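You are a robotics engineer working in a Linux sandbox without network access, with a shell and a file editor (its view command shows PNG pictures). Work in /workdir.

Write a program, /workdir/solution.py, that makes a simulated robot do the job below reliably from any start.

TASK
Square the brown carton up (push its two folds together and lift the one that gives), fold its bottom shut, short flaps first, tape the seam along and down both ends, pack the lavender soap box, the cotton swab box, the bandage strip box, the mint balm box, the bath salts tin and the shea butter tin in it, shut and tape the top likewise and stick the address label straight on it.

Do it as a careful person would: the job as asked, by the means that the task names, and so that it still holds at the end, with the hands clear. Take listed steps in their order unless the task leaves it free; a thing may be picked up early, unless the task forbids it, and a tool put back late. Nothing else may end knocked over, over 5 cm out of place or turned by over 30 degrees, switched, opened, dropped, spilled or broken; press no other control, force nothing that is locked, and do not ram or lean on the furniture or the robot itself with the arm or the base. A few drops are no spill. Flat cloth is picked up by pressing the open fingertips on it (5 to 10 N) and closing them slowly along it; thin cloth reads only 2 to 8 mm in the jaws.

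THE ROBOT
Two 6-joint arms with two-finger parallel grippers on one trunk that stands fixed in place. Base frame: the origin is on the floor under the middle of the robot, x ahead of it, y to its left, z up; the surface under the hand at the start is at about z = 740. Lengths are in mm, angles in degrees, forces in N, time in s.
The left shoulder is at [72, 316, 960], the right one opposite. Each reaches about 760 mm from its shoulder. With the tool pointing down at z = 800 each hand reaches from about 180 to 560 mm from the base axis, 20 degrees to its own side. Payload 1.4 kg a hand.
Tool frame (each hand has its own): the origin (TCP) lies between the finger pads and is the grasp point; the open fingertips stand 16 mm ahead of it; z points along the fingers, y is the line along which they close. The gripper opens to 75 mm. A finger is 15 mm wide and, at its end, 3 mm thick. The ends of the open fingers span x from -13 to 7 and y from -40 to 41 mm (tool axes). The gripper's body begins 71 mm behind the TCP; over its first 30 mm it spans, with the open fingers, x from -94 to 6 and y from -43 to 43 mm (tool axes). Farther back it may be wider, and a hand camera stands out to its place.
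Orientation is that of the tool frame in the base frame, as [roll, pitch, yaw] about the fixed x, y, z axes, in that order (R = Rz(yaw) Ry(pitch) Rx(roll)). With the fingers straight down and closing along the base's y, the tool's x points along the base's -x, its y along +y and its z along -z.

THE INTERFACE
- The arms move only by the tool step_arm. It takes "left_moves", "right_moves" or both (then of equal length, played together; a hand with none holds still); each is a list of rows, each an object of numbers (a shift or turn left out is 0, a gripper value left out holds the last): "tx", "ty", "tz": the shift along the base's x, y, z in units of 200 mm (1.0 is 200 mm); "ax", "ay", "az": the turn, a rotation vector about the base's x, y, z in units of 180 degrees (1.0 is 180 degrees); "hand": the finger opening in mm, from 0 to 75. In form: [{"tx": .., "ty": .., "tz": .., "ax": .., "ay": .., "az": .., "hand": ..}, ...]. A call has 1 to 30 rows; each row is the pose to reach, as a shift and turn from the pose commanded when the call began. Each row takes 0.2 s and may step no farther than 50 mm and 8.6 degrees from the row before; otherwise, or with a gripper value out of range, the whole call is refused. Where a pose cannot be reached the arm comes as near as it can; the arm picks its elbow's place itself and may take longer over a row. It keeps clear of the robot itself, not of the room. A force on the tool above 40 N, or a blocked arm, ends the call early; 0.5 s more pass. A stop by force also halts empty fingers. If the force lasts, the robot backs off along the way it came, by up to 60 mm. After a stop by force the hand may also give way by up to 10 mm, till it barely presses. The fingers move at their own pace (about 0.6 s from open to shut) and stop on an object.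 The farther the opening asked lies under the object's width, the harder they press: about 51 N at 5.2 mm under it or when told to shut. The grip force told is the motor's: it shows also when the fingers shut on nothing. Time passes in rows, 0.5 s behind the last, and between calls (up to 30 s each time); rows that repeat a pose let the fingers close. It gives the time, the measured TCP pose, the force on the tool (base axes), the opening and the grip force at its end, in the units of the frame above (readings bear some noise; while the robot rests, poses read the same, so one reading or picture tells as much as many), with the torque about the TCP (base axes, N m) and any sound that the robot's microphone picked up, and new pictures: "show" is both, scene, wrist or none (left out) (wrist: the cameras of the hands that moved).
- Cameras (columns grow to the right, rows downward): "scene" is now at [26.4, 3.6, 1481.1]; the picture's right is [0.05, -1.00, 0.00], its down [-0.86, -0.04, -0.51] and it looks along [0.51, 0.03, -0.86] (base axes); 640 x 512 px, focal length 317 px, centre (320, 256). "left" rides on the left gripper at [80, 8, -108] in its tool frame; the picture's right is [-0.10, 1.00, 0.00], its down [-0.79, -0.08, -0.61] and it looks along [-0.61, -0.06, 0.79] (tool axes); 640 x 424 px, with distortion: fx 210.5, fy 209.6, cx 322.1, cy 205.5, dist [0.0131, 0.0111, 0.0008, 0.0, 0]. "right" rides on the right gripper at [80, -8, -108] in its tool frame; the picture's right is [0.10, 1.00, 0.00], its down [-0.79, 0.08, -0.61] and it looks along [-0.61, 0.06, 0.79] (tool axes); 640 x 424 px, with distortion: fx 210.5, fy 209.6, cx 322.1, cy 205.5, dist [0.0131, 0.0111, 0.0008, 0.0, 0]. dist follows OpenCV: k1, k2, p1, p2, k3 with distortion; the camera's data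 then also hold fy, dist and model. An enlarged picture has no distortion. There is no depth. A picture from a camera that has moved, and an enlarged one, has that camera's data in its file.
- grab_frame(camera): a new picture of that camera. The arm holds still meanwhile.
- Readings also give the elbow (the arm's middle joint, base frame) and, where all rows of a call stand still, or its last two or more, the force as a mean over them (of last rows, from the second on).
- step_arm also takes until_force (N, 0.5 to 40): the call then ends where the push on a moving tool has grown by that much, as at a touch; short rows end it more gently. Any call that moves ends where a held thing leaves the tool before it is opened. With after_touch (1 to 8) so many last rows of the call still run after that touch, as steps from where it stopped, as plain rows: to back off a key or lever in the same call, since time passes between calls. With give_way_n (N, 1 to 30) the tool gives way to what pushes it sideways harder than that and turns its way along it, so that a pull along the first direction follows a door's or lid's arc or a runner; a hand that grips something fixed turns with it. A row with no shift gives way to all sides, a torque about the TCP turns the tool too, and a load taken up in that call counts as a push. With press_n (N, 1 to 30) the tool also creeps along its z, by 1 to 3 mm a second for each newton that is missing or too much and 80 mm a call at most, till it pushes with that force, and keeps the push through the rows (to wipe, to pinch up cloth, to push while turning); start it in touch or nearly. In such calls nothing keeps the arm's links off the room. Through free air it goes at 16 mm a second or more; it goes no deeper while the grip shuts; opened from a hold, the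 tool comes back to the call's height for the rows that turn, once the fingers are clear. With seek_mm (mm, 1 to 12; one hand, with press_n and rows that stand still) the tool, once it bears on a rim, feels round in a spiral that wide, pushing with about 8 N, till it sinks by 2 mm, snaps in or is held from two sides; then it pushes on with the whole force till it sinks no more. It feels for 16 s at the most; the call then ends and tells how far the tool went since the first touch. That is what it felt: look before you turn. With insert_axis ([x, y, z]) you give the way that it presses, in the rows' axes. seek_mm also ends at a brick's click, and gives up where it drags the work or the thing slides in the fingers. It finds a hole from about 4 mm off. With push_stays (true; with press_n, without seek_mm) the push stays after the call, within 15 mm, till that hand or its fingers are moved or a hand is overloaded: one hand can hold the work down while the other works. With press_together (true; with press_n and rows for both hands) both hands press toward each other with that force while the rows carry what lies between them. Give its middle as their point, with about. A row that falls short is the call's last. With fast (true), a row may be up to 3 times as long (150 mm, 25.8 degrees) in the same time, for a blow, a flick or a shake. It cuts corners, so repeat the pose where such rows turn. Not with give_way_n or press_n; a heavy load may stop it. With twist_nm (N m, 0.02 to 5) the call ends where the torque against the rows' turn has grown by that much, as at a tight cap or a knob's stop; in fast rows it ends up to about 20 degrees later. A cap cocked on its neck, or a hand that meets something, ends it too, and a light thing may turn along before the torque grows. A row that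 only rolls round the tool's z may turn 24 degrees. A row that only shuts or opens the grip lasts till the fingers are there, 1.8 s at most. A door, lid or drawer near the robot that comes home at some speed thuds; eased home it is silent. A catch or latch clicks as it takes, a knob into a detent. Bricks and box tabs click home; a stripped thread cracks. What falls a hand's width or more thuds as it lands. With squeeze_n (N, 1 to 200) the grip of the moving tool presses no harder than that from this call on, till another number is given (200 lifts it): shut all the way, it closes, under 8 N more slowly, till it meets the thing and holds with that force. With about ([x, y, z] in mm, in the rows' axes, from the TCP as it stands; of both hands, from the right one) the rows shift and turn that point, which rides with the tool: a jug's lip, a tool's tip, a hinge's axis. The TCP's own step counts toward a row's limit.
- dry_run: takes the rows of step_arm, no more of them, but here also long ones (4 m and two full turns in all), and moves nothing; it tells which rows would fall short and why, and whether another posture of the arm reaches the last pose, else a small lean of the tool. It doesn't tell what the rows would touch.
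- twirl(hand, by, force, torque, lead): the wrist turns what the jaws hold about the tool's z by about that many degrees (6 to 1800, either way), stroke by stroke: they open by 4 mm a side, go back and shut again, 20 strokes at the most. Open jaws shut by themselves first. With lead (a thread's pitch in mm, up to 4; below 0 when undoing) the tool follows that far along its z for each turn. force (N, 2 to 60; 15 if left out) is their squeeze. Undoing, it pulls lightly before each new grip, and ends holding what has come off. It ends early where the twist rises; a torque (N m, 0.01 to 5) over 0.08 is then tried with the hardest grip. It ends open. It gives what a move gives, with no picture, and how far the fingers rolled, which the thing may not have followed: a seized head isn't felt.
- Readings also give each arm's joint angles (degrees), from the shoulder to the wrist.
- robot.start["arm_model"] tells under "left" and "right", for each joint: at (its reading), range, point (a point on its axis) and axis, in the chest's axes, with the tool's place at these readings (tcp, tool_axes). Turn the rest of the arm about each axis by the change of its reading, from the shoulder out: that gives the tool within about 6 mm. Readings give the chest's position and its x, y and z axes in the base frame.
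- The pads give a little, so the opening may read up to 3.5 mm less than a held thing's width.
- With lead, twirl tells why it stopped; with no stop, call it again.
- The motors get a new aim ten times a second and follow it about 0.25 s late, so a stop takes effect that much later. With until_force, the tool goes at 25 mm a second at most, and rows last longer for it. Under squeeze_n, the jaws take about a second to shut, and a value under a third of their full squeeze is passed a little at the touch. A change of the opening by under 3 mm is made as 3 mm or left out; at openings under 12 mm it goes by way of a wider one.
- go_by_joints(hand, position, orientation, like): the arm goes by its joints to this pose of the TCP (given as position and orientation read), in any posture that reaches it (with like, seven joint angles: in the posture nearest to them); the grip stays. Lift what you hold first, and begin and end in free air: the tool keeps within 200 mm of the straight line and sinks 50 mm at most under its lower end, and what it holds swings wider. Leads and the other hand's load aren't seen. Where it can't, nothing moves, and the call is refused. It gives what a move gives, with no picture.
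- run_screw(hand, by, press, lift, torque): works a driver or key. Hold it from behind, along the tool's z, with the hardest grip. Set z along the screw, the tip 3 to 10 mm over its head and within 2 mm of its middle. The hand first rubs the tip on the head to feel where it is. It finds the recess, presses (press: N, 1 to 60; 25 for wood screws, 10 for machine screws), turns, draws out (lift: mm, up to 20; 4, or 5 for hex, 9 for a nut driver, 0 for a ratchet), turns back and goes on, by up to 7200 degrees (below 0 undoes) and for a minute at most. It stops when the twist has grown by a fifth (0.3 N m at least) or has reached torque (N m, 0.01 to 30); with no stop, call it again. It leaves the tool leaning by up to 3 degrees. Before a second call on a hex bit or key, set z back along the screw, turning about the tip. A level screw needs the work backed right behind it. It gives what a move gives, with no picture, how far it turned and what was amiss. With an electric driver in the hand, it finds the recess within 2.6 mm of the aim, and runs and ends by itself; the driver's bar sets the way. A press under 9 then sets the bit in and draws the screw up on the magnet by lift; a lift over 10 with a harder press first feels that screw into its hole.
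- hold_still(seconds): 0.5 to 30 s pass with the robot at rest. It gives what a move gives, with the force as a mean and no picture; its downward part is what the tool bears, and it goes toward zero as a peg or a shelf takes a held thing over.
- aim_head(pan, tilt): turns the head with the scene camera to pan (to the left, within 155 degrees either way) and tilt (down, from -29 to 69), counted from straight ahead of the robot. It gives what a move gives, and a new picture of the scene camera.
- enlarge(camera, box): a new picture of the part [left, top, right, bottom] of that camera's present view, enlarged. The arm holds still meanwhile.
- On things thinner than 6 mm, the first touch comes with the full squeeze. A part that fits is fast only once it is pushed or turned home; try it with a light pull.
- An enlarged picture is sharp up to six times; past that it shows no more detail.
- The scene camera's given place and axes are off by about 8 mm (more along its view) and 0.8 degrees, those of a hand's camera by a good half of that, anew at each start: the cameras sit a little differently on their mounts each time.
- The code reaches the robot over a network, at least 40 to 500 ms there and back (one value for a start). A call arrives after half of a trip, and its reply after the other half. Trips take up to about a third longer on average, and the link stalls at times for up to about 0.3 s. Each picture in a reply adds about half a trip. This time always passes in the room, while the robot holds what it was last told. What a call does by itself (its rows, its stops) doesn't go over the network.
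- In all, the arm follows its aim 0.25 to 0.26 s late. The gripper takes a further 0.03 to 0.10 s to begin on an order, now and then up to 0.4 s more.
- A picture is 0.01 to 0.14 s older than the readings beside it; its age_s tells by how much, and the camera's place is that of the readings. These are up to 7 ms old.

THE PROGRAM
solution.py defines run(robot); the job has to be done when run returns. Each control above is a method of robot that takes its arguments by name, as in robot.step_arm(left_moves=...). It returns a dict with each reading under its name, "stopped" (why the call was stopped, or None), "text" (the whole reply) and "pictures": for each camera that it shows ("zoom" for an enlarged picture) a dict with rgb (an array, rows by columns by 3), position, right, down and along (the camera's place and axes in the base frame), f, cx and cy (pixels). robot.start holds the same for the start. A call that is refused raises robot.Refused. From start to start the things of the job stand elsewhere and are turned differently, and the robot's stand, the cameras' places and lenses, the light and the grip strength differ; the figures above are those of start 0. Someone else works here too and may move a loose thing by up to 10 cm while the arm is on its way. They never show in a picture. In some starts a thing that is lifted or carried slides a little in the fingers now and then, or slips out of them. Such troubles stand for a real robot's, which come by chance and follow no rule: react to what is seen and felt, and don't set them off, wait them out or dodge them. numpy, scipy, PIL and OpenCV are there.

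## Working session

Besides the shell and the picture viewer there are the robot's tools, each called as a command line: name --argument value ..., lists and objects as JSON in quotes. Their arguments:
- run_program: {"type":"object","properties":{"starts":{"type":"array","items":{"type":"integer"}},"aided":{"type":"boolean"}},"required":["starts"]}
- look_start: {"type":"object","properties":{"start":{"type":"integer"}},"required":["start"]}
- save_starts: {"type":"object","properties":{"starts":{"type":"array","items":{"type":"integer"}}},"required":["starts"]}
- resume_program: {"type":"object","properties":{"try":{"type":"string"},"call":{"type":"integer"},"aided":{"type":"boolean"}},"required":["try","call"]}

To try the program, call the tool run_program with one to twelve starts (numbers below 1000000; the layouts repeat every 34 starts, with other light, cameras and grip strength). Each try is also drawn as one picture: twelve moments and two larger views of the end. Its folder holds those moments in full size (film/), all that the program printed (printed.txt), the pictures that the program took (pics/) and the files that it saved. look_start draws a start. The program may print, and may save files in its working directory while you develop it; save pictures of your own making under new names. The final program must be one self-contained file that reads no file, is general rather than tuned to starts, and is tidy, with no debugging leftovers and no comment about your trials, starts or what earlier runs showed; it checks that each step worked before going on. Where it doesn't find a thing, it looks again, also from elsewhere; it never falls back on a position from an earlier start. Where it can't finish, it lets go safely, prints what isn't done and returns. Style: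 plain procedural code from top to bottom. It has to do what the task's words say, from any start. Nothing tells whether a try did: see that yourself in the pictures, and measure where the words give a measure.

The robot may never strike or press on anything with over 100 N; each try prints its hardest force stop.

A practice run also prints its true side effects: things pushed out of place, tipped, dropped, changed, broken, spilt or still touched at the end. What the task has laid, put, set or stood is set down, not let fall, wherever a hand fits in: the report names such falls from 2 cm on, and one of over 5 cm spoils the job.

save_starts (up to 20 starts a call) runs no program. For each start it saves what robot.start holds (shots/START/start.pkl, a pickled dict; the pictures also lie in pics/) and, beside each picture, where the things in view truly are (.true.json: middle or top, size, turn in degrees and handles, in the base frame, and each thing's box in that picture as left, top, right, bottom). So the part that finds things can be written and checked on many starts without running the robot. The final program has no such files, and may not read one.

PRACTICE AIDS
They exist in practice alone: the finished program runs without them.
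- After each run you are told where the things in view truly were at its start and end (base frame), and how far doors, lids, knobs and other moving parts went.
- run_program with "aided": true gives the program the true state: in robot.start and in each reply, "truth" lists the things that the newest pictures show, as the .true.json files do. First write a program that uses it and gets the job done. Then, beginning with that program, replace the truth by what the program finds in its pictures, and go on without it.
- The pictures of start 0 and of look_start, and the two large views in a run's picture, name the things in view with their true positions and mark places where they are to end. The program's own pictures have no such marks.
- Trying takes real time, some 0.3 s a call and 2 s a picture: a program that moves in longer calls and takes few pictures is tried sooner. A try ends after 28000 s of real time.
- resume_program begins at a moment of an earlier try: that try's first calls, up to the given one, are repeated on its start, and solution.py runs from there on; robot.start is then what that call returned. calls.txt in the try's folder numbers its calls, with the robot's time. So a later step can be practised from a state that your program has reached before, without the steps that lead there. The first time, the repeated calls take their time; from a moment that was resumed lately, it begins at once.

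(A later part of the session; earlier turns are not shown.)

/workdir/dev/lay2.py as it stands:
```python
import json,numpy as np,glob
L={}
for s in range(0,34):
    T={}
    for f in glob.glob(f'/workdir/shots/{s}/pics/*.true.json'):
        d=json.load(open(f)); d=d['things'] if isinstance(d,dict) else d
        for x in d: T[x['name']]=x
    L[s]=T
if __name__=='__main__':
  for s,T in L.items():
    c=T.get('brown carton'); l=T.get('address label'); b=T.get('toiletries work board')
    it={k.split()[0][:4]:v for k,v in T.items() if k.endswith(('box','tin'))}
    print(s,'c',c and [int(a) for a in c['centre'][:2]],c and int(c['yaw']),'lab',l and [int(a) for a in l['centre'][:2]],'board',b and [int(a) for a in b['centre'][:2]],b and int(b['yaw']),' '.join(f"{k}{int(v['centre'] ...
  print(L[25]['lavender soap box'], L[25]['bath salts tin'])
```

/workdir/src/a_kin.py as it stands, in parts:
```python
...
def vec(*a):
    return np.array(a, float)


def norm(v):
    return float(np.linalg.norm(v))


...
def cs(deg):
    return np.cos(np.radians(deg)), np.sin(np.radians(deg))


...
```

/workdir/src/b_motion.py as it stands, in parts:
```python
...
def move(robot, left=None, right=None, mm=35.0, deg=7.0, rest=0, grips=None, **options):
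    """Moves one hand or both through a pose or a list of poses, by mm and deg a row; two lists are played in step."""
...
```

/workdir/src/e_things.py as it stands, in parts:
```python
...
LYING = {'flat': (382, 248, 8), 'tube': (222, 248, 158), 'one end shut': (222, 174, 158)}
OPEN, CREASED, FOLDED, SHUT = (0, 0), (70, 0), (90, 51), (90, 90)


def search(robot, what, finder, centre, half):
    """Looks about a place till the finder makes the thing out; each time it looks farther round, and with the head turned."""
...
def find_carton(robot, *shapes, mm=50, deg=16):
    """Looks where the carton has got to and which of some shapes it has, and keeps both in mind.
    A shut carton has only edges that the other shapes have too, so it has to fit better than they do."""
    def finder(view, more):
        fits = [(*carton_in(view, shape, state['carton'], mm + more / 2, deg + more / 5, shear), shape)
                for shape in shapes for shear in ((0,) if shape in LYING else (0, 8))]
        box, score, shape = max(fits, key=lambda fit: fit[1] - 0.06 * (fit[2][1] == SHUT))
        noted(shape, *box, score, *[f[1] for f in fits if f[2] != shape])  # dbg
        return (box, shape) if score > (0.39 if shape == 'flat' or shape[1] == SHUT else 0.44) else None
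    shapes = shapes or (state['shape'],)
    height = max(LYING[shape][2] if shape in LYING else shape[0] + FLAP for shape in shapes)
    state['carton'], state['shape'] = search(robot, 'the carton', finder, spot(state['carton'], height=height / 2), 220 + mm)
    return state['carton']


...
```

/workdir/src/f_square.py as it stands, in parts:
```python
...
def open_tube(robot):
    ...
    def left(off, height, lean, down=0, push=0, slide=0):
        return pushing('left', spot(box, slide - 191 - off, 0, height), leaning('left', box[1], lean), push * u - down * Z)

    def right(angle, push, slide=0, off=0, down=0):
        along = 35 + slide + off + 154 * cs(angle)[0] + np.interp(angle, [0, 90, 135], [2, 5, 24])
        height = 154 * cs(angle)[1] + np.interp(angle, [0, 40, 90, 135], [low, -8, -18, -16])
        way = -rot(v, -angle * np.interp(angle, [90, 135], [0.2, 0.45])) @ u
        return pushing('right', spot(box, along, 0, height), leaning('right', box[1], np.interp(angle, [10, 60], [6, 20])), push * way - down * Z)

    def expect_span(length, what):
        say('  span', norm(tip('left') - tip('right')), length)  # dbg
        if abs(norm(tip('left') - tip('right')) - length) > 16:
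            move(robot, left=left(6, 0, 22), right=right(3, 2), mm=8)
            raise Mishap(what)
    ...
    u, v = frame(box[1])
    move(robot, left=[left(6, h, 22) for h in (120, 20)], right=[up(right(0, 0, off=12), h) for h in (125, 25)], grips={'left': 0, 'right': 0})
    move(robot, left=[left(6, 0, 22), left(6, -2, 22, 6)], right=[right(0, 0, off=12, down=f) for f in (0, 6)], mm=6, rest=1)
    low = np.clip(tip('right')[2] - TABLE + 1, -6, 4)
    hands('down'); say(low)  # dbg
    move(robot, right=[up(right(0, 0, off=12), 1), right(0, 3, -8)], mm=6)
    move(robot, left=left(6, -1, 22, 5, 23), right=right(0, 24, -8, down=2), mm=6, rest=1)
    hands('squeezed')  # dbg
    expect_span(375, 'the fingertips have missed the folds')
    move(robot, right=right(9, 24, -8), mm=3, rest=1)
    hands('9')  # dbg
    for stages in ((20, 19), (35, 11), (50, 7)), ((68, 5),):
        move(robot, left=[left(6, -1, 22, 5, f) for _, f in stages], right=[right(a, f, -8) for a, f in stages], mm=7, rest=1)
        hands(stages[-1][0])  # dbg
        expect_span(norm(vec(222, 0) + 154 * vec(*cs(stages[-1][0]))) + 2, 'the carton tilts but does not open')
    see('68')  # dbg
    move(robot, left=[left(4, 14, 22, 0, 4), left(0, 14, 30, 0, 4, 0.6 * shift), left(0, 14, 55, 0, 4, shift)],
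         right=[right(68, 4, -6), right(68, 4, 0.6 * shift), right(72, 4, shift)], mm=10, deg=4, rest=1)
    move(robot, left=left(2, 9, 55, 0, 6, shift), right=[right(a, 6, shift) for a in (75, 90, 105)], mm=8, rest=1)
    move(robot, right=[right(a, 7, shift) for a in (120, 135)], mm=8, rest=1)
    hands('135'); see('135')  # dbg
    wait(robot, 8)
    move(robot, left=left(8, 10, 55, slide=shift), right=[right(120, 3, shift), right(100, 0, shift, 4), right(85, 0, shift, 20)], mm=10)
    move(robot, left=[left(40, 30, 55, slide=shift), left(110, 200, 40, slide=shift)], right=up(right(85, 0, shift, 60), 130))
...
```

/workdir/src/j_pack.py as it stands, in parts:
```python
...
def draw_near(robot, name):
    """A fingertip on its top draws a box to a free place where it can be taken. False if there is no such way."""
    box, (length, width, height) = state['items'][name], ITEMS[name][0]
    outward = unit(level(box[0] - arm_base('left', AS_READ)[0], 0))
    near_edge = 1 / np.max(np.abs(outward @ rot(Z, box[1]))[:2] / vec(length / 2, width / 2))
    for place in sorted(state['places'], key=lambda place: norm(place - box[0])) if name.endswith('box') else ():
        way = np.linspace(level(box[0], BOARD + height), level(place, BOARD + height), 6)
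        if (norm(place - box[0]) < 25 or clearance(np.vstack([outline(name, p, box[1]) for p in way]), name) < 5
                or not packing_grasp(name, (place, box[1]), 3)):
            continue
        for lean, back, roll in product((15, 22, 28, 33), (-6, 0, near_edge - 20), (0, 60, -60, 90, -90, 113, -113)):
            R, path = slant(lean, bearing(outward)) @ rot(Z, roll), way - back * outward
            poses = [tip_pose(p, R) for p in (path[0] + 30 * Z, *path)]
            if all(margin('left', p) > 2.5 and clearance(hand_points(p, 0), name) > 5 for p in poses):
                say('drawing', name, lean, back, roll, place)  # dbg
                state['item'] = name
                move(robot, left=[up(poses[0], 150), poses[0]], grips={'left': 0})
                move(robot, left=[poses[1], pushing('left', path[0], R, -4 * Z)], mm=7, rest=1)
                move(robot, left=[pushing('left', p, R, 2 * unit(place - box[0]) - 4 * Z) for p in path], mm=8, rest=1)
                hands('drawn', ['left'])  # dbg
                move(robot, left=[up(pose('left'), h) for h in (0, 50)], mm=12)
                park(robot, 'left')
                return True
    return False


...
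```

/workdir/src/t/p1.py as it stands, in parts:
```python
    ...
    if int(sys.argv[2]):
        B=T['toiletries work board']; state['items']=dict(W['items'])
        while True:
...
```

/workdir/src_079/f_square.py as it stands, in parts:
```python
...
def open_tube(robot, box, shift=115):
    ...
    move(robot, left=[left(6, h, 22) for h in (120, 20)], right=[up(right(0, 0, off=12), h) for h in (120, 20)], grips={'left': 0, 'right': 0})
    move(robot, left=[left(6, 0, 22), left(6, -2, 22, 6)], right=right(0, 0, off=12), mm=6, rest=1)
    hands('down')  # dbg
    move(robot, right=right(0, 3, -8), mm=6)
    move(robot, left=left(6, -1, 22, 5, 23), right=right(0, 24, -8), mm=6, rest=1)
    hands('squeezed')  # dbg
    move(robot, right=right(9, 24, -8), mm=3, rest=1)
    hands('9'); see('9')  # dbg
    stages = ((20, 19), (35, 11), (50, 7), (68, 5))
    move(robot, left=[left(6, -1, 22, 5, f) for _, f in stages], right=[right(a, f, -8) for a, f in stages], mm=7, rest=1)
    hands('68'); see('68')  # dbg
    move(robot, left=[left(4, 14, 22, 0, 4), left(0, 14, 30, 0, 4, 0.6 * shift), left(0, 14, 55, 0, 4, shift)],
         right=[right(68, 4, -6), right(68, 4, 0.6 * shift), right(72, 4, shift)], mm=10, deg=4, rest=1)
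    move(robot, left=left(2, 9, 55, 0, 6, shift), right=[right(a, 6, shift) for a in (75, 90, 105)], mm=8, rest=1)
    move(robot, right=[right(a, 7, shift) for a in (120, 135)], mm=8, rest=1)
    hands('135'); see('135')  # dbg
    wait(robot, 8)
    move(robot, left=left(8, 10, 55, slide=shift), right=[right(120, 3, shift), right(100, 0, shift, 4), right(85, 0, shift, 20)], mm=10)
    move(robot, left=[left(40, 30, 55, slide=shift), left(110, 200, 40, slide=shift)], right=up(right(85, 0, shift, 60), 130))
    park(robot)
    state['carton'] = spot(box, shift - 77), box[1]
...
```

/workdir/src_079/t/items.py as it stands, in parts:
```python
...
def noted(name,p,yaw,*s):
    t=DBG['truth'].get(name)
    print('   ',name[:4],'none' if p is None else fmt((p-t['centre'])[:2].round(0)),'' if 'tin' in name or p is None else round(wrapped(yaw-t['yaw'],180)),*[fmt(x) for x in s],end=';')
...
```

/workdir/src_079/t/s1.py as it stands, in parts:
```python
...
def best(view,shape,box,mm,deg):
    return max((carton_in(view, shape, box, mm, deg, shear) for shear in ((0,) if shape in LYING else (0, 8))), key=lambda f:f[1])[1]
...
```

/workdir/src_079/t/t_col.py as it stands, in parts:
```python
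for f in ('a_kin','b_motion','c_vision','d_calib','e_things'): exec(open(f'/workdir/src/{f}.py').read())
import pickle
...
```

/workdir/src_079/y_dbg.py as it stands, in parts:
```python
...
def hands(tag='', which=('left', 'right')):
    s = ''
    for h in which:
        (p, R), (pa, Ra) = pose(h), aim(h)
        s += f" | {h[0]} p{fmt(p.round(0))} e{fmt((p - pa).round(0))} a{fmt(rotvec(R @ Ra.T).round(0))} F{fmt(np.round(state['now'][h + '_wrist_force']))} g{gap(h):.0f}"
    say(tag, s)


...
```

```bash
cd /workdir; sed -i "s/B=T\['toiletries work board'\]/B=dict(centre=np.mean([T[k]['centre'] for k in ITEMS],0),yaw=T['lavender soap box']['yaw'],size=(240,260))/" src/t/p1.py; time python3 src/t/p1.py all 6 > /tmp/p1.txt; grep -c . /tmp/p1.txt; grep TROUBLE /tmp/p1.txt | cut -c1-220; src/mk.py quiet
```

```text
48
1 bath DRAW-band(15,-6,113,53) band DRAW-lave(33,0,113,138) lave MOVED-lave DRAW-mint(15,-6,-113,123) mint DRAW-cott(33,0,-113,177) cott shea TROUBLE the hand does not reach the lavender soap box[686] 3s
9 lave cott band mint50 LIFT-bath(50,0) bath LIFT-shea(56,0) MOVED-shea TROUBLE the hand does not reach the shea butter tin[741] 1s
14 lave cott MOVED-cott band bath shea TROUBLE the hand does not reach the cotton swab box, the mint balm box[398, 393] 1s
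real	2m23.257s
user	2m22.127s
sys	0m0.045s
```

```bash
cd /workdir; sed -i 's/outline(name, p, box\[1\]) for p in way\])/outline(name, p, box[1]) for p in way[1:]])/' src/j_pack.py; src/mk.py quiet
```

```text
(no output)
```

run_program --starts '[1,9,26,16]' --aided true

```text
start 1: the program ran to its end; ended at 288 s after 119 calls; force stops 0; side effects: none; picture: runs/082_start1/film.png
truly, at the start (base frame, mm): brown carton middle [471.0, 85.0, 742.0], turned -90.0 degrees; lavender soap box middle [694.0, 523.0, 763.0], turned -75.0 degrees; brown carton inside top [428.0, 85.0, 818.0], turned -90.0 degrees; cotton swab box middle [724.0, 417.0, 764.0], turned -75.0 degrees; bandage strip box middle [612.0, 500.0, 762.0], turned -75.0 degrees; mint balm box middle [642.0, 394.0, 766.0], turned -75.0 degrees; bath salts tin middle [535.0, 479.0, 773.0], turned -75.0 degrees; shea butter tin middle [564.0, 373.0, 766.0], turned -75.0 degrees; address label middle [530.0, -398.0, 824.0], turned -90.0 degrees; brown carton back bottom flap middle [384.0, -65.0, 751.0], turned to 0.0 degrees (shut 90.0, open 0.0); brown carton front bottom flap middle [384.0, 85.0, 742.0], turned to 0.0 degrees (shut 90.0, open 0.0); brown carton left bottom flap middle [388.0, 120.0, 748.0], turned to 0.0 degrees (shut 90.0, open 0.0); brown carton back wall middle [470.0, -65.0, 751.0], turned to 178.0 degrees (shut 90.0, open 0.0); brown carton left wall middle [471.0, 120.0, 748.0], turned to 2.0 degrees (shut 90.0, open 0.0); brown carton back top flap middle [557.0, -65.0, 751.0], turned to 0.0 degrees (shut 90.0, open 0.0); brown carton front top flap middle [557.0, 85.0, 742.0], turned to 0.0 degrees (shut 90.0, open 0.0)
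truly, at the end (base frame, mm): brown carton middle [494.0, 102.0, 742.0], turned -91.0 degrees; lavender soap box middle [694.0, 523.0, 763.0], turned -75.0 degrees; brown carton inside top [452.0, 103.0, 818.0], turned -91.0 degrees; cotton swab box middle [724.0, 417.0, 764.0], turned -75.0 degrees; bandage strip box middle [612.0, 500.0, 762.0], turned -75.0 degrees; mint balm box middle [642.0, 394.0, 766.0], turned -75.0 degrees; bath salts tin middle [535.0, 479.0, 773.0], turned -75.0 degrees; shea butter tin middle [564.0, 373.0, 766.0], turned -75.0 degrees; address label middle [530.0, -398.0, 824.0], turned -90.0 degrees; label feeder middle [556.0, -398.0, 786.0], turned -90.0 degrees; packing work board middle [505.0, -335.0, 744.0], turned -90.0 degrees
truly, parts that move: brown carton back bottom flap turns from 90 (shut) to 0 (open) degrees: 0 at the start, 0 to 0 on the way, 0 at the end; brown carton front bottom flap turns from 90 (shut) to 0 (open) degrees: 0 at the start, 0 to 0 on the way, 0 at the end; brown carton left bottom flap turns from 90 (shut) to 0 (open) degrees: 0 at the start, 0 to 0 on the way, 0 at the end; brown carton back wall turns from 90 (shut) to 0 (open) degrees: 178 at the start, 178 to 178 on the way, 178 at the end; brown carton left wall turns from 90 (shut) to 0 (open) degrees: 2 at the start, 2 to 2 on the way, 2 at the end; brown carton back top flap turns from 90 (shut) to 0 (open) degrees: 0 at the start, 0 to 0 on the way, 0 at the end; brown carton front top flap turns from 90 (shut) to 0 (open) degrees: 0 at the start, 0 to 0.2 on the way, 0.2 at the end; brown carton left top flap turns from 90 (shut) to 0 (open) degrees: 0 at the start, 0 to 0 on the way, 0 at the end
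Mishap: the fingertips have missed the folds.
Mishap: the fingers have missed the flap.
Mishap: the fingers have missed the flap.
Mishap: the fingers have missed the flap.
Mishap: the fingers have missed the flap.
Stopped at standing it bottom up: the carton does not take its shape. Not done: standing it bottom up, folding the bottom shut, taping the bottom, turning it upright, packing, bringing it back, folding the top shut, taping the top, putting the tape gun back, sticking the label on.

start 9: the program ran to its end; ended at 395 s after 177 calls; force stops 0; side effects: none; picture: runs/082_start9/film.png
truly, at the start (base frame, mm): lavender soap box middle [557.0, 363.0, 763.0], turned 73.0 degrees; brown carton inside top [474.0, 113.0, 818.0], turned -104.0 degrees; cotton swab box middle [590.0, 468.0, 764.0], turned 73.0 degrees; bandage strip box middle [638.0, 338.0, 762.0], turned 73.0 degrees; mint balm box middle [671.0, 443.0, 766.0], turned 73.0 degrees; bath salts tin middle [714.0, 314.0, 773.0], turned 73.0 degrees; shea butter tin middle [747.0, 419.0, 766.0], turned 73.0 degrees; address label middle [568.0, -371.0, 824.0], turned -88.0 degrees; brown carton back bottom flap middle [394.0, -22.0, 751.0], turned to 0.0 degrees (shut 90.0, open 0.0); brown carton right bottom flap middle [389.0, -57.0, 744.0], turned to -0.0 degrees (shut 90.0, open 0.0); brown carton front bottom flap middle [431.0, 124.0, 742.0], turned to 0.0 degrees (shut 90.0, open 0.0); brown carton back wall middle [477.0, -43.0, 751.0], turned to 178.0 degrees (shut 90.0, open 0.0); brown carton left bottom flap middle [443.0, 157.0, 748.0], turned to 0.0 degrees (shut 90.0, open 0.0); brown carton left wall middle [523.0, 136.0, 748.0], turned to 2.0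 degrees (shut 90.0, open 0.0); brown carton back top flap middle [561.0, -64.0, 751.0], turned to 0.0 degrees (shut 90.0, open 0.0); brown carton front top flap middle [598.0, 81.0, 742.0], turned to 0.0 degrees (shut 90.0, open 0.0)
truly, at the end (base frame, mm): lavender soap box middle [557.0, 363.0, 763.0], turned 73.0 degrees; brown carton inside top [444.0, 129.0, 818.0], turned -91.0 degrees; cotton swab box middle [590.0, 468.0, 764.0], turned 73.0 degrees; bandage strip box middle [638.0, 338.0, 762.0], turned 73.0 degrees; mint balm box middle [671.0, 443.0, 766.0], turned 73.0 degrees; bath salts tin middle [714.0, 314.0, 773.0], turned 73.0 degrees; shea butter tin middle [747.0, 419.0, 766.0], turned 73.0 degrees; address label middle [568.0, -371.0, 824.0], turned -88.0 degrees
truly, parts that move: brown carton back bottom flap turns from 90 (shut) to 0 (open) degrees: 0 at the start, 0 to 0 on the way, 0 at the end; brown carton right bottom flap turns from 90 (shut) to 0 (open) degrees: -0 at the start, -0 to 0.1 on the way, 0 at the end; brown carton front bottom flap turns from 90 (shut) to 0 (open) degrees: 0 at the start, 0 to 0 on the way, 0 at the end; brown carton back wall turns from 90 (shut) to 0 (open) degrees: 178 at the start, 178 to 178 on the way, 178 at the end; brown carton left bottom flap turns from 90 (shut) to 0 (open) degrees: 0 at the start, 0 to 0 on the way, 0 at the end; brown carton left wall turns from 90 (shut) to 0 (open) degrees: 2 at the start, 2 to 2 on the way, 2 at the end; brown carton back top flap turns from 90 (shut) to 0 (open) degrees: 0 at the start, 0 to 0.1 on the way, 0.1 at the end; brown carton front top flap turns from 90 (shut) to 0 (open) degrees: 0 at the start, 0 to 0.2 on the way, 0.2 at the end
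Mishap: the fingertips have missed the folds.
Mishap: the fingertips have missed the folds.
Mishap: the fingertips have missed the folds.
Mishap: the fingertips have missed the folds.
Stopped at squaring the carton up: the carton does not take its shape. Not done: squaring the carton up, standing it bottom up, folding the bottom shut, taping the bottom, turning it upright, packing, bringing it back, folding the top shut, taping the top, putting the tape gun back, sticking the label on.

start 26: the program ran to its end; ended at 274 s after 121 calls; force stops 0; side effects: none; picture: runs/082_start26/film.png
truly, at the start (base frame, mm): lavender soap box middle [746.0, 421.0, 763.0], turned -146.0 degrees; brown carton inside top [442.0, 150.0, 818.0], turned -85.0 degrees; cotton swab box middle [655.0, 359.0, 764.0], turned -146.0 degrees; bandage strip box middle [699.0, 491.0, 762.0], turned -146.0 degrees; mint balm box middle [607.0, 430.0, 766.0], turned -146.0 degrees; bath salts tin middle [654.0, 558.0, 773.0], turned -146.0 degrees; shea butter tin middle [563.0, 496.0, 766.0], turned -146.0 degrees; address label middle [566.0, -317.0, 824.0], turned -86.0 degrees; brown carton back bottom flap middle [409.0, -3.0, 751.0], turned to 0.0 degrees (shut 90.0, open 0.0); brown carton front bottom flap middle [398.0, 146.0, 742.0], turned to 0.0 degrees (shut 90.0, open 0.0); brown carton left bottom flap middle [399.0, 181.0, 748.0], turned to 0.0 degrees (shut 90.0, open 0.0); brown carton back wall middle [495.0, 4.0, 751.0], turned to 178.0 degrees (shut 90.0, open 0.0); brown carton left wall middle [481.0, 188.0, 748.0], turned to 2.0 degrees (shut 90.0, open 0.0); brown carton back top flap middle [582.0, 10.0, 751.0], turned to 0.0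 degrees (shut 90.0, open 0.0); red tape gun middle [529.0, -193.0, 778.0], turned 4.0 degrees; brown carton front top flap middle [570.0, 160.0, 742.0], turned to 0.0 degrees (shut 90.0, open 0.0)
truly, at the end (base frame, mm): lavender soap box middle [746.0, 421.0, 763.0], turned -146.0 degrees; brown carton inside top [442.0, 185.0, 818.0], turned -90.0 degrees; cotton swab box middle [655.0, 359.0, 764.0], turned -146.0 degrees; bandage strip box middle [699.0, 491.0, 762.0], turned -146.0 degrees; mint balm box middle [607.0, 430.0, 766.0], turned -146.0 degrees; bath salts tin middle [654.0, 558.0, 773.0], turned -146.0 degrees; shea butter tin middle [563.0, 496.0, 766.0], turned -146.0 degrees; address label middle [566.0, -317.0, 824.0], turned -86.0 degrees
truly, parts that move: brown carton back bottom flap turns from 90 (shut) to 0 (open) degrees: 0 at the start, 0 to 0.1 on the way, 0.1 at the end; brown carton front bottom flap turns from 90 (shut) to 0 (open) degrees: 0 at the start, 0 to 0 on the way, 0 at the end; brown carton left bottom flap turns from 90 (shut) to 0 (open) degrees: 0 at the start, 0 to 0 on the way, 0 at the end; brown carton back wall turns from 90 (shut) to 0 (open) degrees: 178 at the start, 178 to 178 on the way, 178 at the end; brown carton left wall turns from 90 (shut) to 0 (open) degrees: 2 at the start, 2 to 2 on the way, 2 at the end; brown carton back top flap turns from 90 (shut) to 0 (open) degrees: 0 at the start, 0 to 0.1 on the way, 0.1 at the end; brown carton front top flap turns from 90 (shut) to 0 (open) degrees: 0 at the start, 0 to 0.4 on the way, 0.4 at the end; brown carton left top flap turns from 90 (shut) to 0 (open) degrees: 0 at the start, 0 to 0 on the way, 0 at the end
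Mishap: the fingertips have missed the folds.
Mishap: the fingertips have missed the folds.
Mishap: the fingertips have missed the folds.
Mishap: the fingertips have missed the folds.
Stopped at squaring the carton up: the carton does not take its shape. Not done: squaring the carton up, standing it bottom up, folding the bottom shut, taping the bottom, turning it upright, packing, bringing it back, folding the top shut, taping the top, putting the tape gun back, sticking the label on.

start 16: the program ran to its end; ended at 296 s after 121 calls; force stops 0; side effects: none; picture: runs/082_start16/film.png
truly, at the start (base frame, mm): brown carton middle [495.0, 135.0, 742.0], turned -78.0 degrees; lavender soap box middle [505.0, 339.0, 763.0], turned 93.0 degrees; brown carton inside top [454.0, 126.0, 818.0], turned -78.0 degrees; cotton swab box middle [499.0, 449.0, 764.0], turned 93.0 degrees; bandage strip box middle [590.0, 344.0, 762.0], turned 93.0 degrees; mint balm box middle [584.0, 454.0, 766.0], turned 93.0 degrees; bath salts tin middle [670.0, 348.0, 773.0], turned 93.0 degrees; shea butter tin middle [664.0, 458.0, 766.0], turned 93.0 degrees; address label middle [512.0, -378.0, 824.0], turned -91.0 degrees; brown carton back bottom flap middle [441.0, -30.0, 751.0], turned to 0.0 degrees (shut 90.0, open 0.0); brown carton front bottom flap middle [411.0, 117.0, 742.0], turned to 0.0 degrees (shut 90.0, open 0.0); brown carton left bottom flap middle [407.0, 152.0, 748.0], turned to 0.0 degrees (shut 90.0, open 0.0); brown carton back wall middle [525.0, -12.0, 751.0], turned to 178.0 degrees (shut 90.0, open 0.0); brown carton left wall middle [488.0, 169.0, 748.0], turned to 2.0 degrees (shut 90.0, open 0.0); red tape gun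 middle [487.0, -251.0, 778.0], turned -1.0 degrees; brown carton back top flap middle [610.0, 5.0, 751.0], turned to 0.0 degrees (shut 90.0, open 0.0)
truly, at the end (base frame, mm): brown carton middle [487.0, 132.0, 742.0], turned -90.0 degrees; lavender soap box middle [505.0, 339.0, 763.0], turned 93.0 degrees; brown carton inside top [445.0, 132.0, 818.0], turned -90.0 degrees; cotton swab box middle [499.0, 449.0, 764.0], turned 93.0 degrees; bandage strip box middle [590.0, 344.0, 762.0], turned 93.0 degrees; mint balm box middle [584.0, 454.0, 766.0], turned 93.0 degrees; bath salts tin middle [670.0, 348.0, 773.0], turned 93.0 degrees; shea butter tin middle [664.0, 458.0, 766.0], turned 93.0 degrees; address label middle [512.0, -378.0, 824.0], turned -91.0 degrees; label feeder middle [538.0, -379.0, 786.0], turned -91.0 degrees; packing work board middle [488.0, -315.0, 744.0], turned -91.0 degrees
truly, parts that move: brown carton back bottom flap turns from 90 (shut) to 0 (open) degrees: 0 at the start, 0 to 0.1 on the way, 0.1 at the end; brown carton front bottom flap turns from 90 (shut) to 0 (open) degrees: 0 at the start, 0 to 0.2 on the way, 0.2 at the end; brown carton left bottom flap turns from 90 (shut) to 0 (open) degrees: 0 at the start, 0 to 0.1 on the way, 0.1 at the end; brown carton back wall turns from 90 (shut) to 0 (open) degrees: 178 at the start, 178 to 178 on the way, 178 at the end; brown carton left wall turns from 90 (shut) to 0 (open) degrees: 2 at the start, 2 to 2 on the way, 2 at the end; brown carton back top flap turns from 90 (shut) to 0 (open) degrees: 0 at the start, 0 to 0.1 on the way, 0.1 at the end; brown carton left top flap turns from 90 (shut) to 0 (open) degrees: 0 at the start, 0 to 0.1 on the way, 0.1 at the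 end; brown carton front top flap turns from 90 (shut) to 0 (open) degrees: 0 at the start, 0 to 0.3 on the way, 0.3 at the end
Mishap: the fingertips have missed the folds.
Mishap: the fingertips have missed the folds.
Mishap: the fingertips have missed the folds.
Mishap: the fingertips have missed the folds.
Stopped at squaring the carton up: the carton does not take its shape. Not done: squaring the carton up, standing it bottom up, folding the bottom shut, taping the bottom, turning it upright, packing, bringing it back, folding the top shut, taping the top, putting the tape gun back, sticking the label on.
```

```bash
cd /workdir; sed -n '/stage 2/,$p' runs/082_start1/log.txt | cut -c1-190 | head -24; grep -h "span" runs/082_start{9,26,16}/log.txt | tr '\n' ';'; grep -h -m3 "squeezed\|down  \|^#[0-9]* -\?[0-9.]*$" runs/082_start{9,26,16}/log.txt | cut -c1-150
```

```text
#59 == stage 2 squaring the carton up t=91
#62 dragged  | l p[469 119 761] e[-7 -8 9] a[-3 2 0] F[-5 0 6] g0 | r p[468 -84 764] e[-8 4 9] a[2 3 0] F[-6 -4 8] g0
#65   saw flat [494.5 18.1] -91.6 score 0.47 err [0.8 -0.9] -0.6
#67 down  | l p[500 223 752] e[-1 -3 7] a[-1 1 0] F[-4 -0 7] g0 | r p[491 -187 754] e[1 2 6] a[1 -0 0] F[-4 0 7] g0
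#67 -1.21
#69 squeezed  | l p[499 212 754] e[6 59 -23] a[16 -4 -2] F[5 27 6] g0 | r p[489 -149 758] e[-5 -67 -17] a[-18 0 2] F[-4 -28 2] g0
#69   span 352.83 375
#70 MISHAP the fingertips have missed the folds
#76   saw tube [414 -57.9] -90.1 score 0.52 0.46 err [-80 -159.9] 0.9
#76 c[494 102 742] y-91.0 t0 
#77 == stage 3 standing it bottom up t=147
#79 at flap  | l p[313 -42 900] e[0 1 2] a[-1 -0 0] F[-2 2 2] g50
#80 MISHAP the fingers have missed the flap
#86   saw tube [414 -57.9] -90.0 score 0.52 0.35 0.36 err [-80 -159.9] 1.0
#86 c[494 102 742] y-91.0 t0 
#88 at flap  | l p[313 -43 900] e[0 0 2] a[-0 -0 0] F[-1 2 2] g50
#89 MISHAP the fingers have missed the flap
#95   saw tube [414.3 -58.1] -90.0 score 0.52 0.36 0.35 err [-79.7 -160.1] 1.0
#95 c[494 102 742] y-91.0 t0 
#97 at flap  | l p[314 -42 900] e[1 1 2] a[-1 -0 0] F[-0 1 2] g50
#98 MISHAP the fingers have missed the flap
#104   saw tube [414.3 -58.1] -90.1 score 0.52 0.36 0.36 err [-79.7 -160.1] 0.9
#104 c[494 102 742] y-91.0 t0 
#106 at flap  | l p[314 -43 900] e[0 0 2] a[-1 -0 0] F[-2 1 2] g50
#125   span 353.39 375;#136   span 353.93 375;#147   span 353.83 375;#164   span 354.31 375;#69   span 352.83 375;#80   span 352.14 375;#91   span 352.48 375;#108   span 352.57 375;#69   span 354.04 375;#80   span 354.79 375;#97   span 354.27 375;#108   span 354.45 375;#123 down  | l p[503 249 753] e[-1 -4 7] a[-1 0 0] F[2 1 10] g0 | r p[481 -158 753] e[0 4 6] a[1 0 0] F[-3 1 6] g0
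#123 -1.42
#125 squeezed  | l p[501 239 755] e[8 59 -22] a[16 -4 -3] F[4 28 7] g0 | r p[480 -123 757] e[-10 -69 -19] a[-18 1 1] F[-6 -27 1] g0
#67 down  | l p[483 306 754] e[-1 -4 8] a[-2 0 1] F[-3 -0 10] g0 | r p[497 -103 754] e[-0 2 7] a[1 -0 0] F[5 1 10] g0
#67 -0.78
#69 squeezed  | l p[482 296 756] e[3 59 -21] a[16 -3 -3] F[2 29 8] g0 | r p[493 -66 759] e[-2 -72 -19] a[-18 -1 1] F[-3 -27 2] g0
#67 down  | l p[478 246 752] e[-0 -3 6] a[-1 0 0] F[-3 1 8] g0 | r p[500 -164 754] e[-0 2 7] a[0 0 -0] F[2 1 9] g0
#67 -0.62
#69 squeezed  | l p[477 237 754] e[1 58 -23] a[16 -2 -2] F[4 27 5] g0 | r p[494 -125 758] e[0 -68 -17] a[-18 -2 2] F[-4 -28 1] g0
```

```bash
cd /workdir; cat > src/t/ed.py <<'E'
def sub(f, a, b, n=1):
    s=open(f'/workdir/src/{f}.py').read(); assert s.count(a)>=1, (f,a); assert n==0 or s.count(a)==n, (f,a,s.count(a))
    open(f'/workdir/src/{f}.py','w').write(s.replace(a,b))
E
python3 - <<'E'
exec(open('/workdir/src/t/ed.py').read())
sub('e_things','''OPEN, CREASED, FOLDED, SHUT = (0, 0), (70, 0), (90, 51), (90, 90)
''','''OPEN, CREASED, FOLDED, SHUT = (0, 0), (70, 0), (90, 51), (90, 90)
# How clearly the edges of each shape show in a picture.
CLEAR = {'flat': 0.48, 'tube': 0.65, 'one end shut': 0.62, OPEN: 0.62, CREASED: 0.6, FOLDED: 0.52, SHUT: 0.58}
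''')
sub('e_things','''and keeps both in mind.
    A shut carton has only edges that the other shapes have too, so it has to fit better than they do."""
    def finder(view, more):''','''and keeps both in mind."""
    def merit(fit):
        return fit[1] / CLEAR[fit[2] if fit[2] in LYING else fit[2][1]]

    def finder(view, more):''')
sub('e_things','''        box, score, shape = max(fits, key=lambda fit: fit[1] - 0.06 * (fit[2][1] == SHUT))
        noted(shape, *box, score, *[f[1] for f in fits if f[2] != shape])  # dbg
        return (box, shape) if score > (0.39 if shape == 'flat' or shape[1] == SHUT else 0.44) else None
''','''        best = max(fits, key=merit)
        noted(best[2], *best[0], merit(best), *[merit(f) for f in fits if f[2] != best[2]])  # dbg
        return (best[0], best[2]) if merit(best) > 0.7 else None
''')
sub('f_square',"expect_span(375,","expect_span(354,")
sub('f_square','''    for stages in ((20, 19), (35, 11), (50, 7)), ((68, 5),):
        move(robot, left=[left(6, -1, 22, 5, f) for _, f in stages], right=[right(a, f, -8) for a, f in stages], mm=7, rest=1)
        hands(stages[-1][0])  # dbg
        expect_span(norm(vec(222, 0) + 154 * vec(*cs(stages[-1][0]))) + 2, 'the carton tilts but does not open')
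''','''    stages = ((20, 19), (35, 11), (50, 7), (68, 5))
    move(robot, left=[left(6, -1, 22, 5, f) for _, f in stages], right=[right(a, f, -8) for a, f in stages], mm=7, rest=1)
    hands('68')  # dbg
    expect_span(312, 'the carton tilts but does not open')
''')
sub('f_square',"length) > 16:","length) > 24:")
E
src/mk.py quiet
```

```text
(no output)
```

run_program --starts '[9]' --aided true

```text
start 9: the program ran to its end; ended at 769 s after 357 calls; force stops 0; side effects: none; picture: runs/083_start9/film.png
truly, at the start (base frame, mm): lavender soap box middle [557.0, 363.0, 763.0], turned 73.0 degrees; brown carton inside top [474.0, 113.0, 818.0], turned -104.0 degrees; cotton swab box middle [590.0, 468.0, 764.0], turned 73.0 degrees; bandage strip box middle [638.0, 338.0, 762.0], turned 73.0 degrees; mint balm box middle [671.0, 443.0, 766.0], turned 73.0 degrees; bath salts tin middle [714.0, 314.0, 773.0], turned 73.0 degrees; shea butter tin middle [747.0, 419.0, 766.0], turned 73.0 degrees; address label middle [568.0, -371.0, 824.0], turned -88.0 degrees; brown carton back bottom flap middle [394.0, -22.0, 751.0], turned to 0.0 degrees (shut 90.0, open 0.0); brown carton right bottom flap middle [389.0, -57.0, 744.0], turned to -0.0 degrees (shut 90.0, open 0.0); brown carton front bottom flap middle [431.0, 124.0, 742.0], turned to 0.0 degrees (shut 90.0, open 0.0); brown carton back wall middle [477.0, -43.0, 751.0], turned to 178.0 degrees (shut 90.0, open 0.0); brown carton left bottom flap middle [443.0, 157.0, 748.0], turned to 0.0 degrees (shut 90.0, open 0.0); brown carton left wall middle [523.0, 136.0, 748.0], turned to 2.0 degrees (shut 90.0, open 0.0); brown carton back top flap middle [561.0, -64.0, 751.0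], turned to 0.0 degrees (shut 90.0, open 0.0); brown carton front top flap middle [598.0, 81.0, 742.0], turned to 0.0 degrees (shut 90.0, open 0.0)
truly, at the end (base frame, mm): brown carton middle [506.0, 45.0, 790.0], turned -120.0 degrees; lavender soap box middle [443.0, -2.0, 761.0], turned -118.0 degrees; brown carton inside top [440.0, 84.0, 748.0], turned -120.0 degrees; cotton swab box middle [519.0, 246.0, 755.0], turned 63.0 degrees; bandage strip box middle [638.0, 338.0, 762.0], turned 73.0 degrees; mint balm box middle [671.0, 443.0, 766.0], turned 73.0 degrees; bath salts tin middle [714.0, 314.0, 773.0], turned 73.0 degrees; shea butter tin middle [747.0, 419.0, 766.0], turned 73.0 degrees; address label middle [568.0, -371.0, 824.0], turned -88.0 degrees; red tape gun middle [434.0, -326.0, 778.0], turned -87.0 degrees
truly, parts that move: brown carton back bottom flap turns from 90 (shut) to 0 (open) degrees: 0 at the start, -9.7 to 90.3 on the way, 90.2 at the end; brown carton right bottom flap turns from 90 (shut) to 0 (open) degrees: -0 at the start, -0 to 111.3 on the way, 89.9 at the end; brown carton front bottom flap turns from 90 (shut) to 0 (open) degrees: 0 at the start, -1 to 90.3 on the way, 90.2 at the end; brown carton back wall turns from 90 (shut) to 0 (open) degrees: 178 at the start, 45 to 178 on the way, 92.6 at the end; brown carton left bottom flap turns from 90 (shut) to 0 (open) degrees: 0 at the start, 0 to 108.5 on the way, 89.9 at the end; brown carton left wall turns from 90 (shut) to 0 (open) degrees: 2 at the start, 2 to 135 on the way, 87.4 at the end; brown carton back top flap turns from 90 (shut) to 0 (open) degrees: 0 at the start, -1.4 to 0.5 on the way, 0.3 at the end; brown carton front top flap turns from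 90 (shut) to 0 (open) degrees: 0 at the start, -10.6 to 6.1 on the way, 1.2 at the end
Mishap: the lavender soap box has been moved.
Mishap: the cotton swab box has been moved.
Mishap: stopped in row 13 (left hand): the held thing left the tool; the commanded pose is now the measured one.
Stopped at packing: the cotton swab box is not to be seen. Not done: packing, bringing it back, folding the top shut, taping the top, putting the tape gun back, sticking the label on.
```

```bash
cd /workdir; sed -n '/stage 2/,$p' runs/083_start9/log.txt | grep -v "roller\|!!  rip" | grep "span\|hub\|lay\|tape\|stage\|MISHAP\|!!" | cut -c1-120 | sed 's/^#\([0-9]*\) */\1 /' | tr '\n' ';'; echo;  sed -n '/stage 7/,$p' runs/083_start9/log.txt | cut -c1-170
```

```text
109 == stage 2 squaring the carton up t=181;119 span 354.53 354;121 span 305.84 312;130 == stage 3 standing it bottom up t=252;140 == stage 4 folding the bottom shut t=282;177 == stage 5 taping the bottom t=386;184 saw red tape gun [537.1 -247.5] 1.1 score 0.73 1.00;192 lay 46 1.49;193 lay 39 1.89;194 lay 32 0.88;195 lay 25 2.59;196 lay 18 1.38;197 lay 11 1.79;198 lay 4 2.18;203 saw red tape gun [436.7 -323.6] -87.0 score 0.71 1.00 err [-1.3 -2.6] 1.0;208 hub [-2.1 4.5] 0.79;210 hub [-2.6 3.5] 0.82;217 hub [-1.6 4.5] 0.78;250 !!  snap;256 lay 46 1.52;257 lay 39 1.72;258 lay 32 1.32;259 lay 25 2.01;260 lay 18 2.41;261 lay 11 1.22;262 lay 4 3.98;268 tape [71.5 62.2 50.8 55.4 63.9 71];269 == stage 6 turning it upright t=571;293 == stage 7 packing t=649;301 MISHAP the lavender soap box has been moved;323 MISHAP the cotton swab box has been moved;337 !! stopped in row 13 (left hand): the held thing left the tool; the commanded pose is now the measured one thud;337 MISHAP stopped in row 13 (left hand): the held thing left the tool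; the commanded pose is now the measured one;
#293 == stage 7 packing t=649
#294   saw lavender soap box [556.6 361.5] 72.2 score 0.70 0.78 err [-0.4 -1.5] -0.8
#295   saw cotton swab box [589.6 466.2] 72.3 score 0.74 0.79 err [-0.4 -1.8] -0.7
#296   saw bandage strip box [637.9 336] 72.4 score 0.77 0.44 err [-0.1 -2] -0.6
#297   saw mint balm box [670.1 440.8] 71.2 score 0.70 0.61 err [-0.9 -2.2] -1.8
#298   saw bath salts tin [712.1 311.3] 0.0 score 0.63 0.74 err [-1.9 -2.7] -73.0
#299   saw shea butter tin [744.9 415.8] 0.0 score 0.65 0.69 err [-2.1 -3.2] -73.0
#299 packing lavender soap box 35 72.20
#301   saw no lavender soap box [557 363 763]
#301 MISHAP the lavender soap box has been moved
#307   saw (98, (0, 0)) [434.1 83.1] -118.8 score 0.95 err [-4.3 -6.3] 0.2
#307   in:
#308   saw lavender soap box [556.7 361] 72.3 score 0.69 0.81 err [-0.3 -2] -0.7
#308 packing lavender soap box 35 72.29
#310   saw no lavender soap box [557 363 763]
#312 gripped  | l p[555 353 773] e[0 1 1] a[0 -0 -0] F[-1 -0 1] g50
#317 down  | l p[443 10 784] e[-2 3 -0] a[0 0 0] F[-0 1 1] g50
#321   saw (98, (0, 0)) [437.4 78.2] -120.2 score 0.97 err [-3.6 -4.3] -0.2
#321   in: lave[72 44 13]2/0
#321 packing cotton swab box 35 72.29
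#323   saw no cotton swab box [590 468 764]
#323 MISHAP the cotton swab box has been moved
#329   saw (98, (0, 0)) [437.4 78.2] -120.3 score 0.97 err [-3.6 -4.3] -0.3
#329   in: lave[72 44 13]2/0
#330   saw cotton swab box [589.8 466.6] 72.3 score 0.70 0.80 err [-0.2 -1.4] -0.7
#330 packing cotton swab box 35 72.29
#332   saw no cotton swab box [590 468 764]
#334 gripped  | l p[588 457 773] e[1 1 1] a[0 -0 -0] F[4 1 2] g49
#337   !! stopped in row 13 (left hand): the held thing left the tool; the commanded pose is now the measured one thud
#337 MISHAP stopped in row 13 (left hand): the held thing left the tool; the commanded pose is now the measured one
#343   saw (98, (0, 0)) [437.7 78] -120.2 score 0.97 err [-3.3 -4.5] -0.2
#343   in: lave[72 44 13]2/0
#344   saw no cotton swab box [519 246 755]
#345   saw cotton swab box [543.1 264] 12.7 score 0.43 0.26 err [24.1 18] -50.3
#347   saw cotton swab box [535.5 267.5] -14.4 score 0.47 0.41 err [16.5 21.5] -77.4
#350   saw cotton swab box [541.2 264] 13.3 score 0.40 0.19 err [22.2 18] -49.7
#356 STOPPED the cotton swab box is not to be seen
#357 END c[506 45 790] y-120.0 t90 
#357 END [568 -371 824] y-88.0 t0 [434 -326 778] y-87.0 t0
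```

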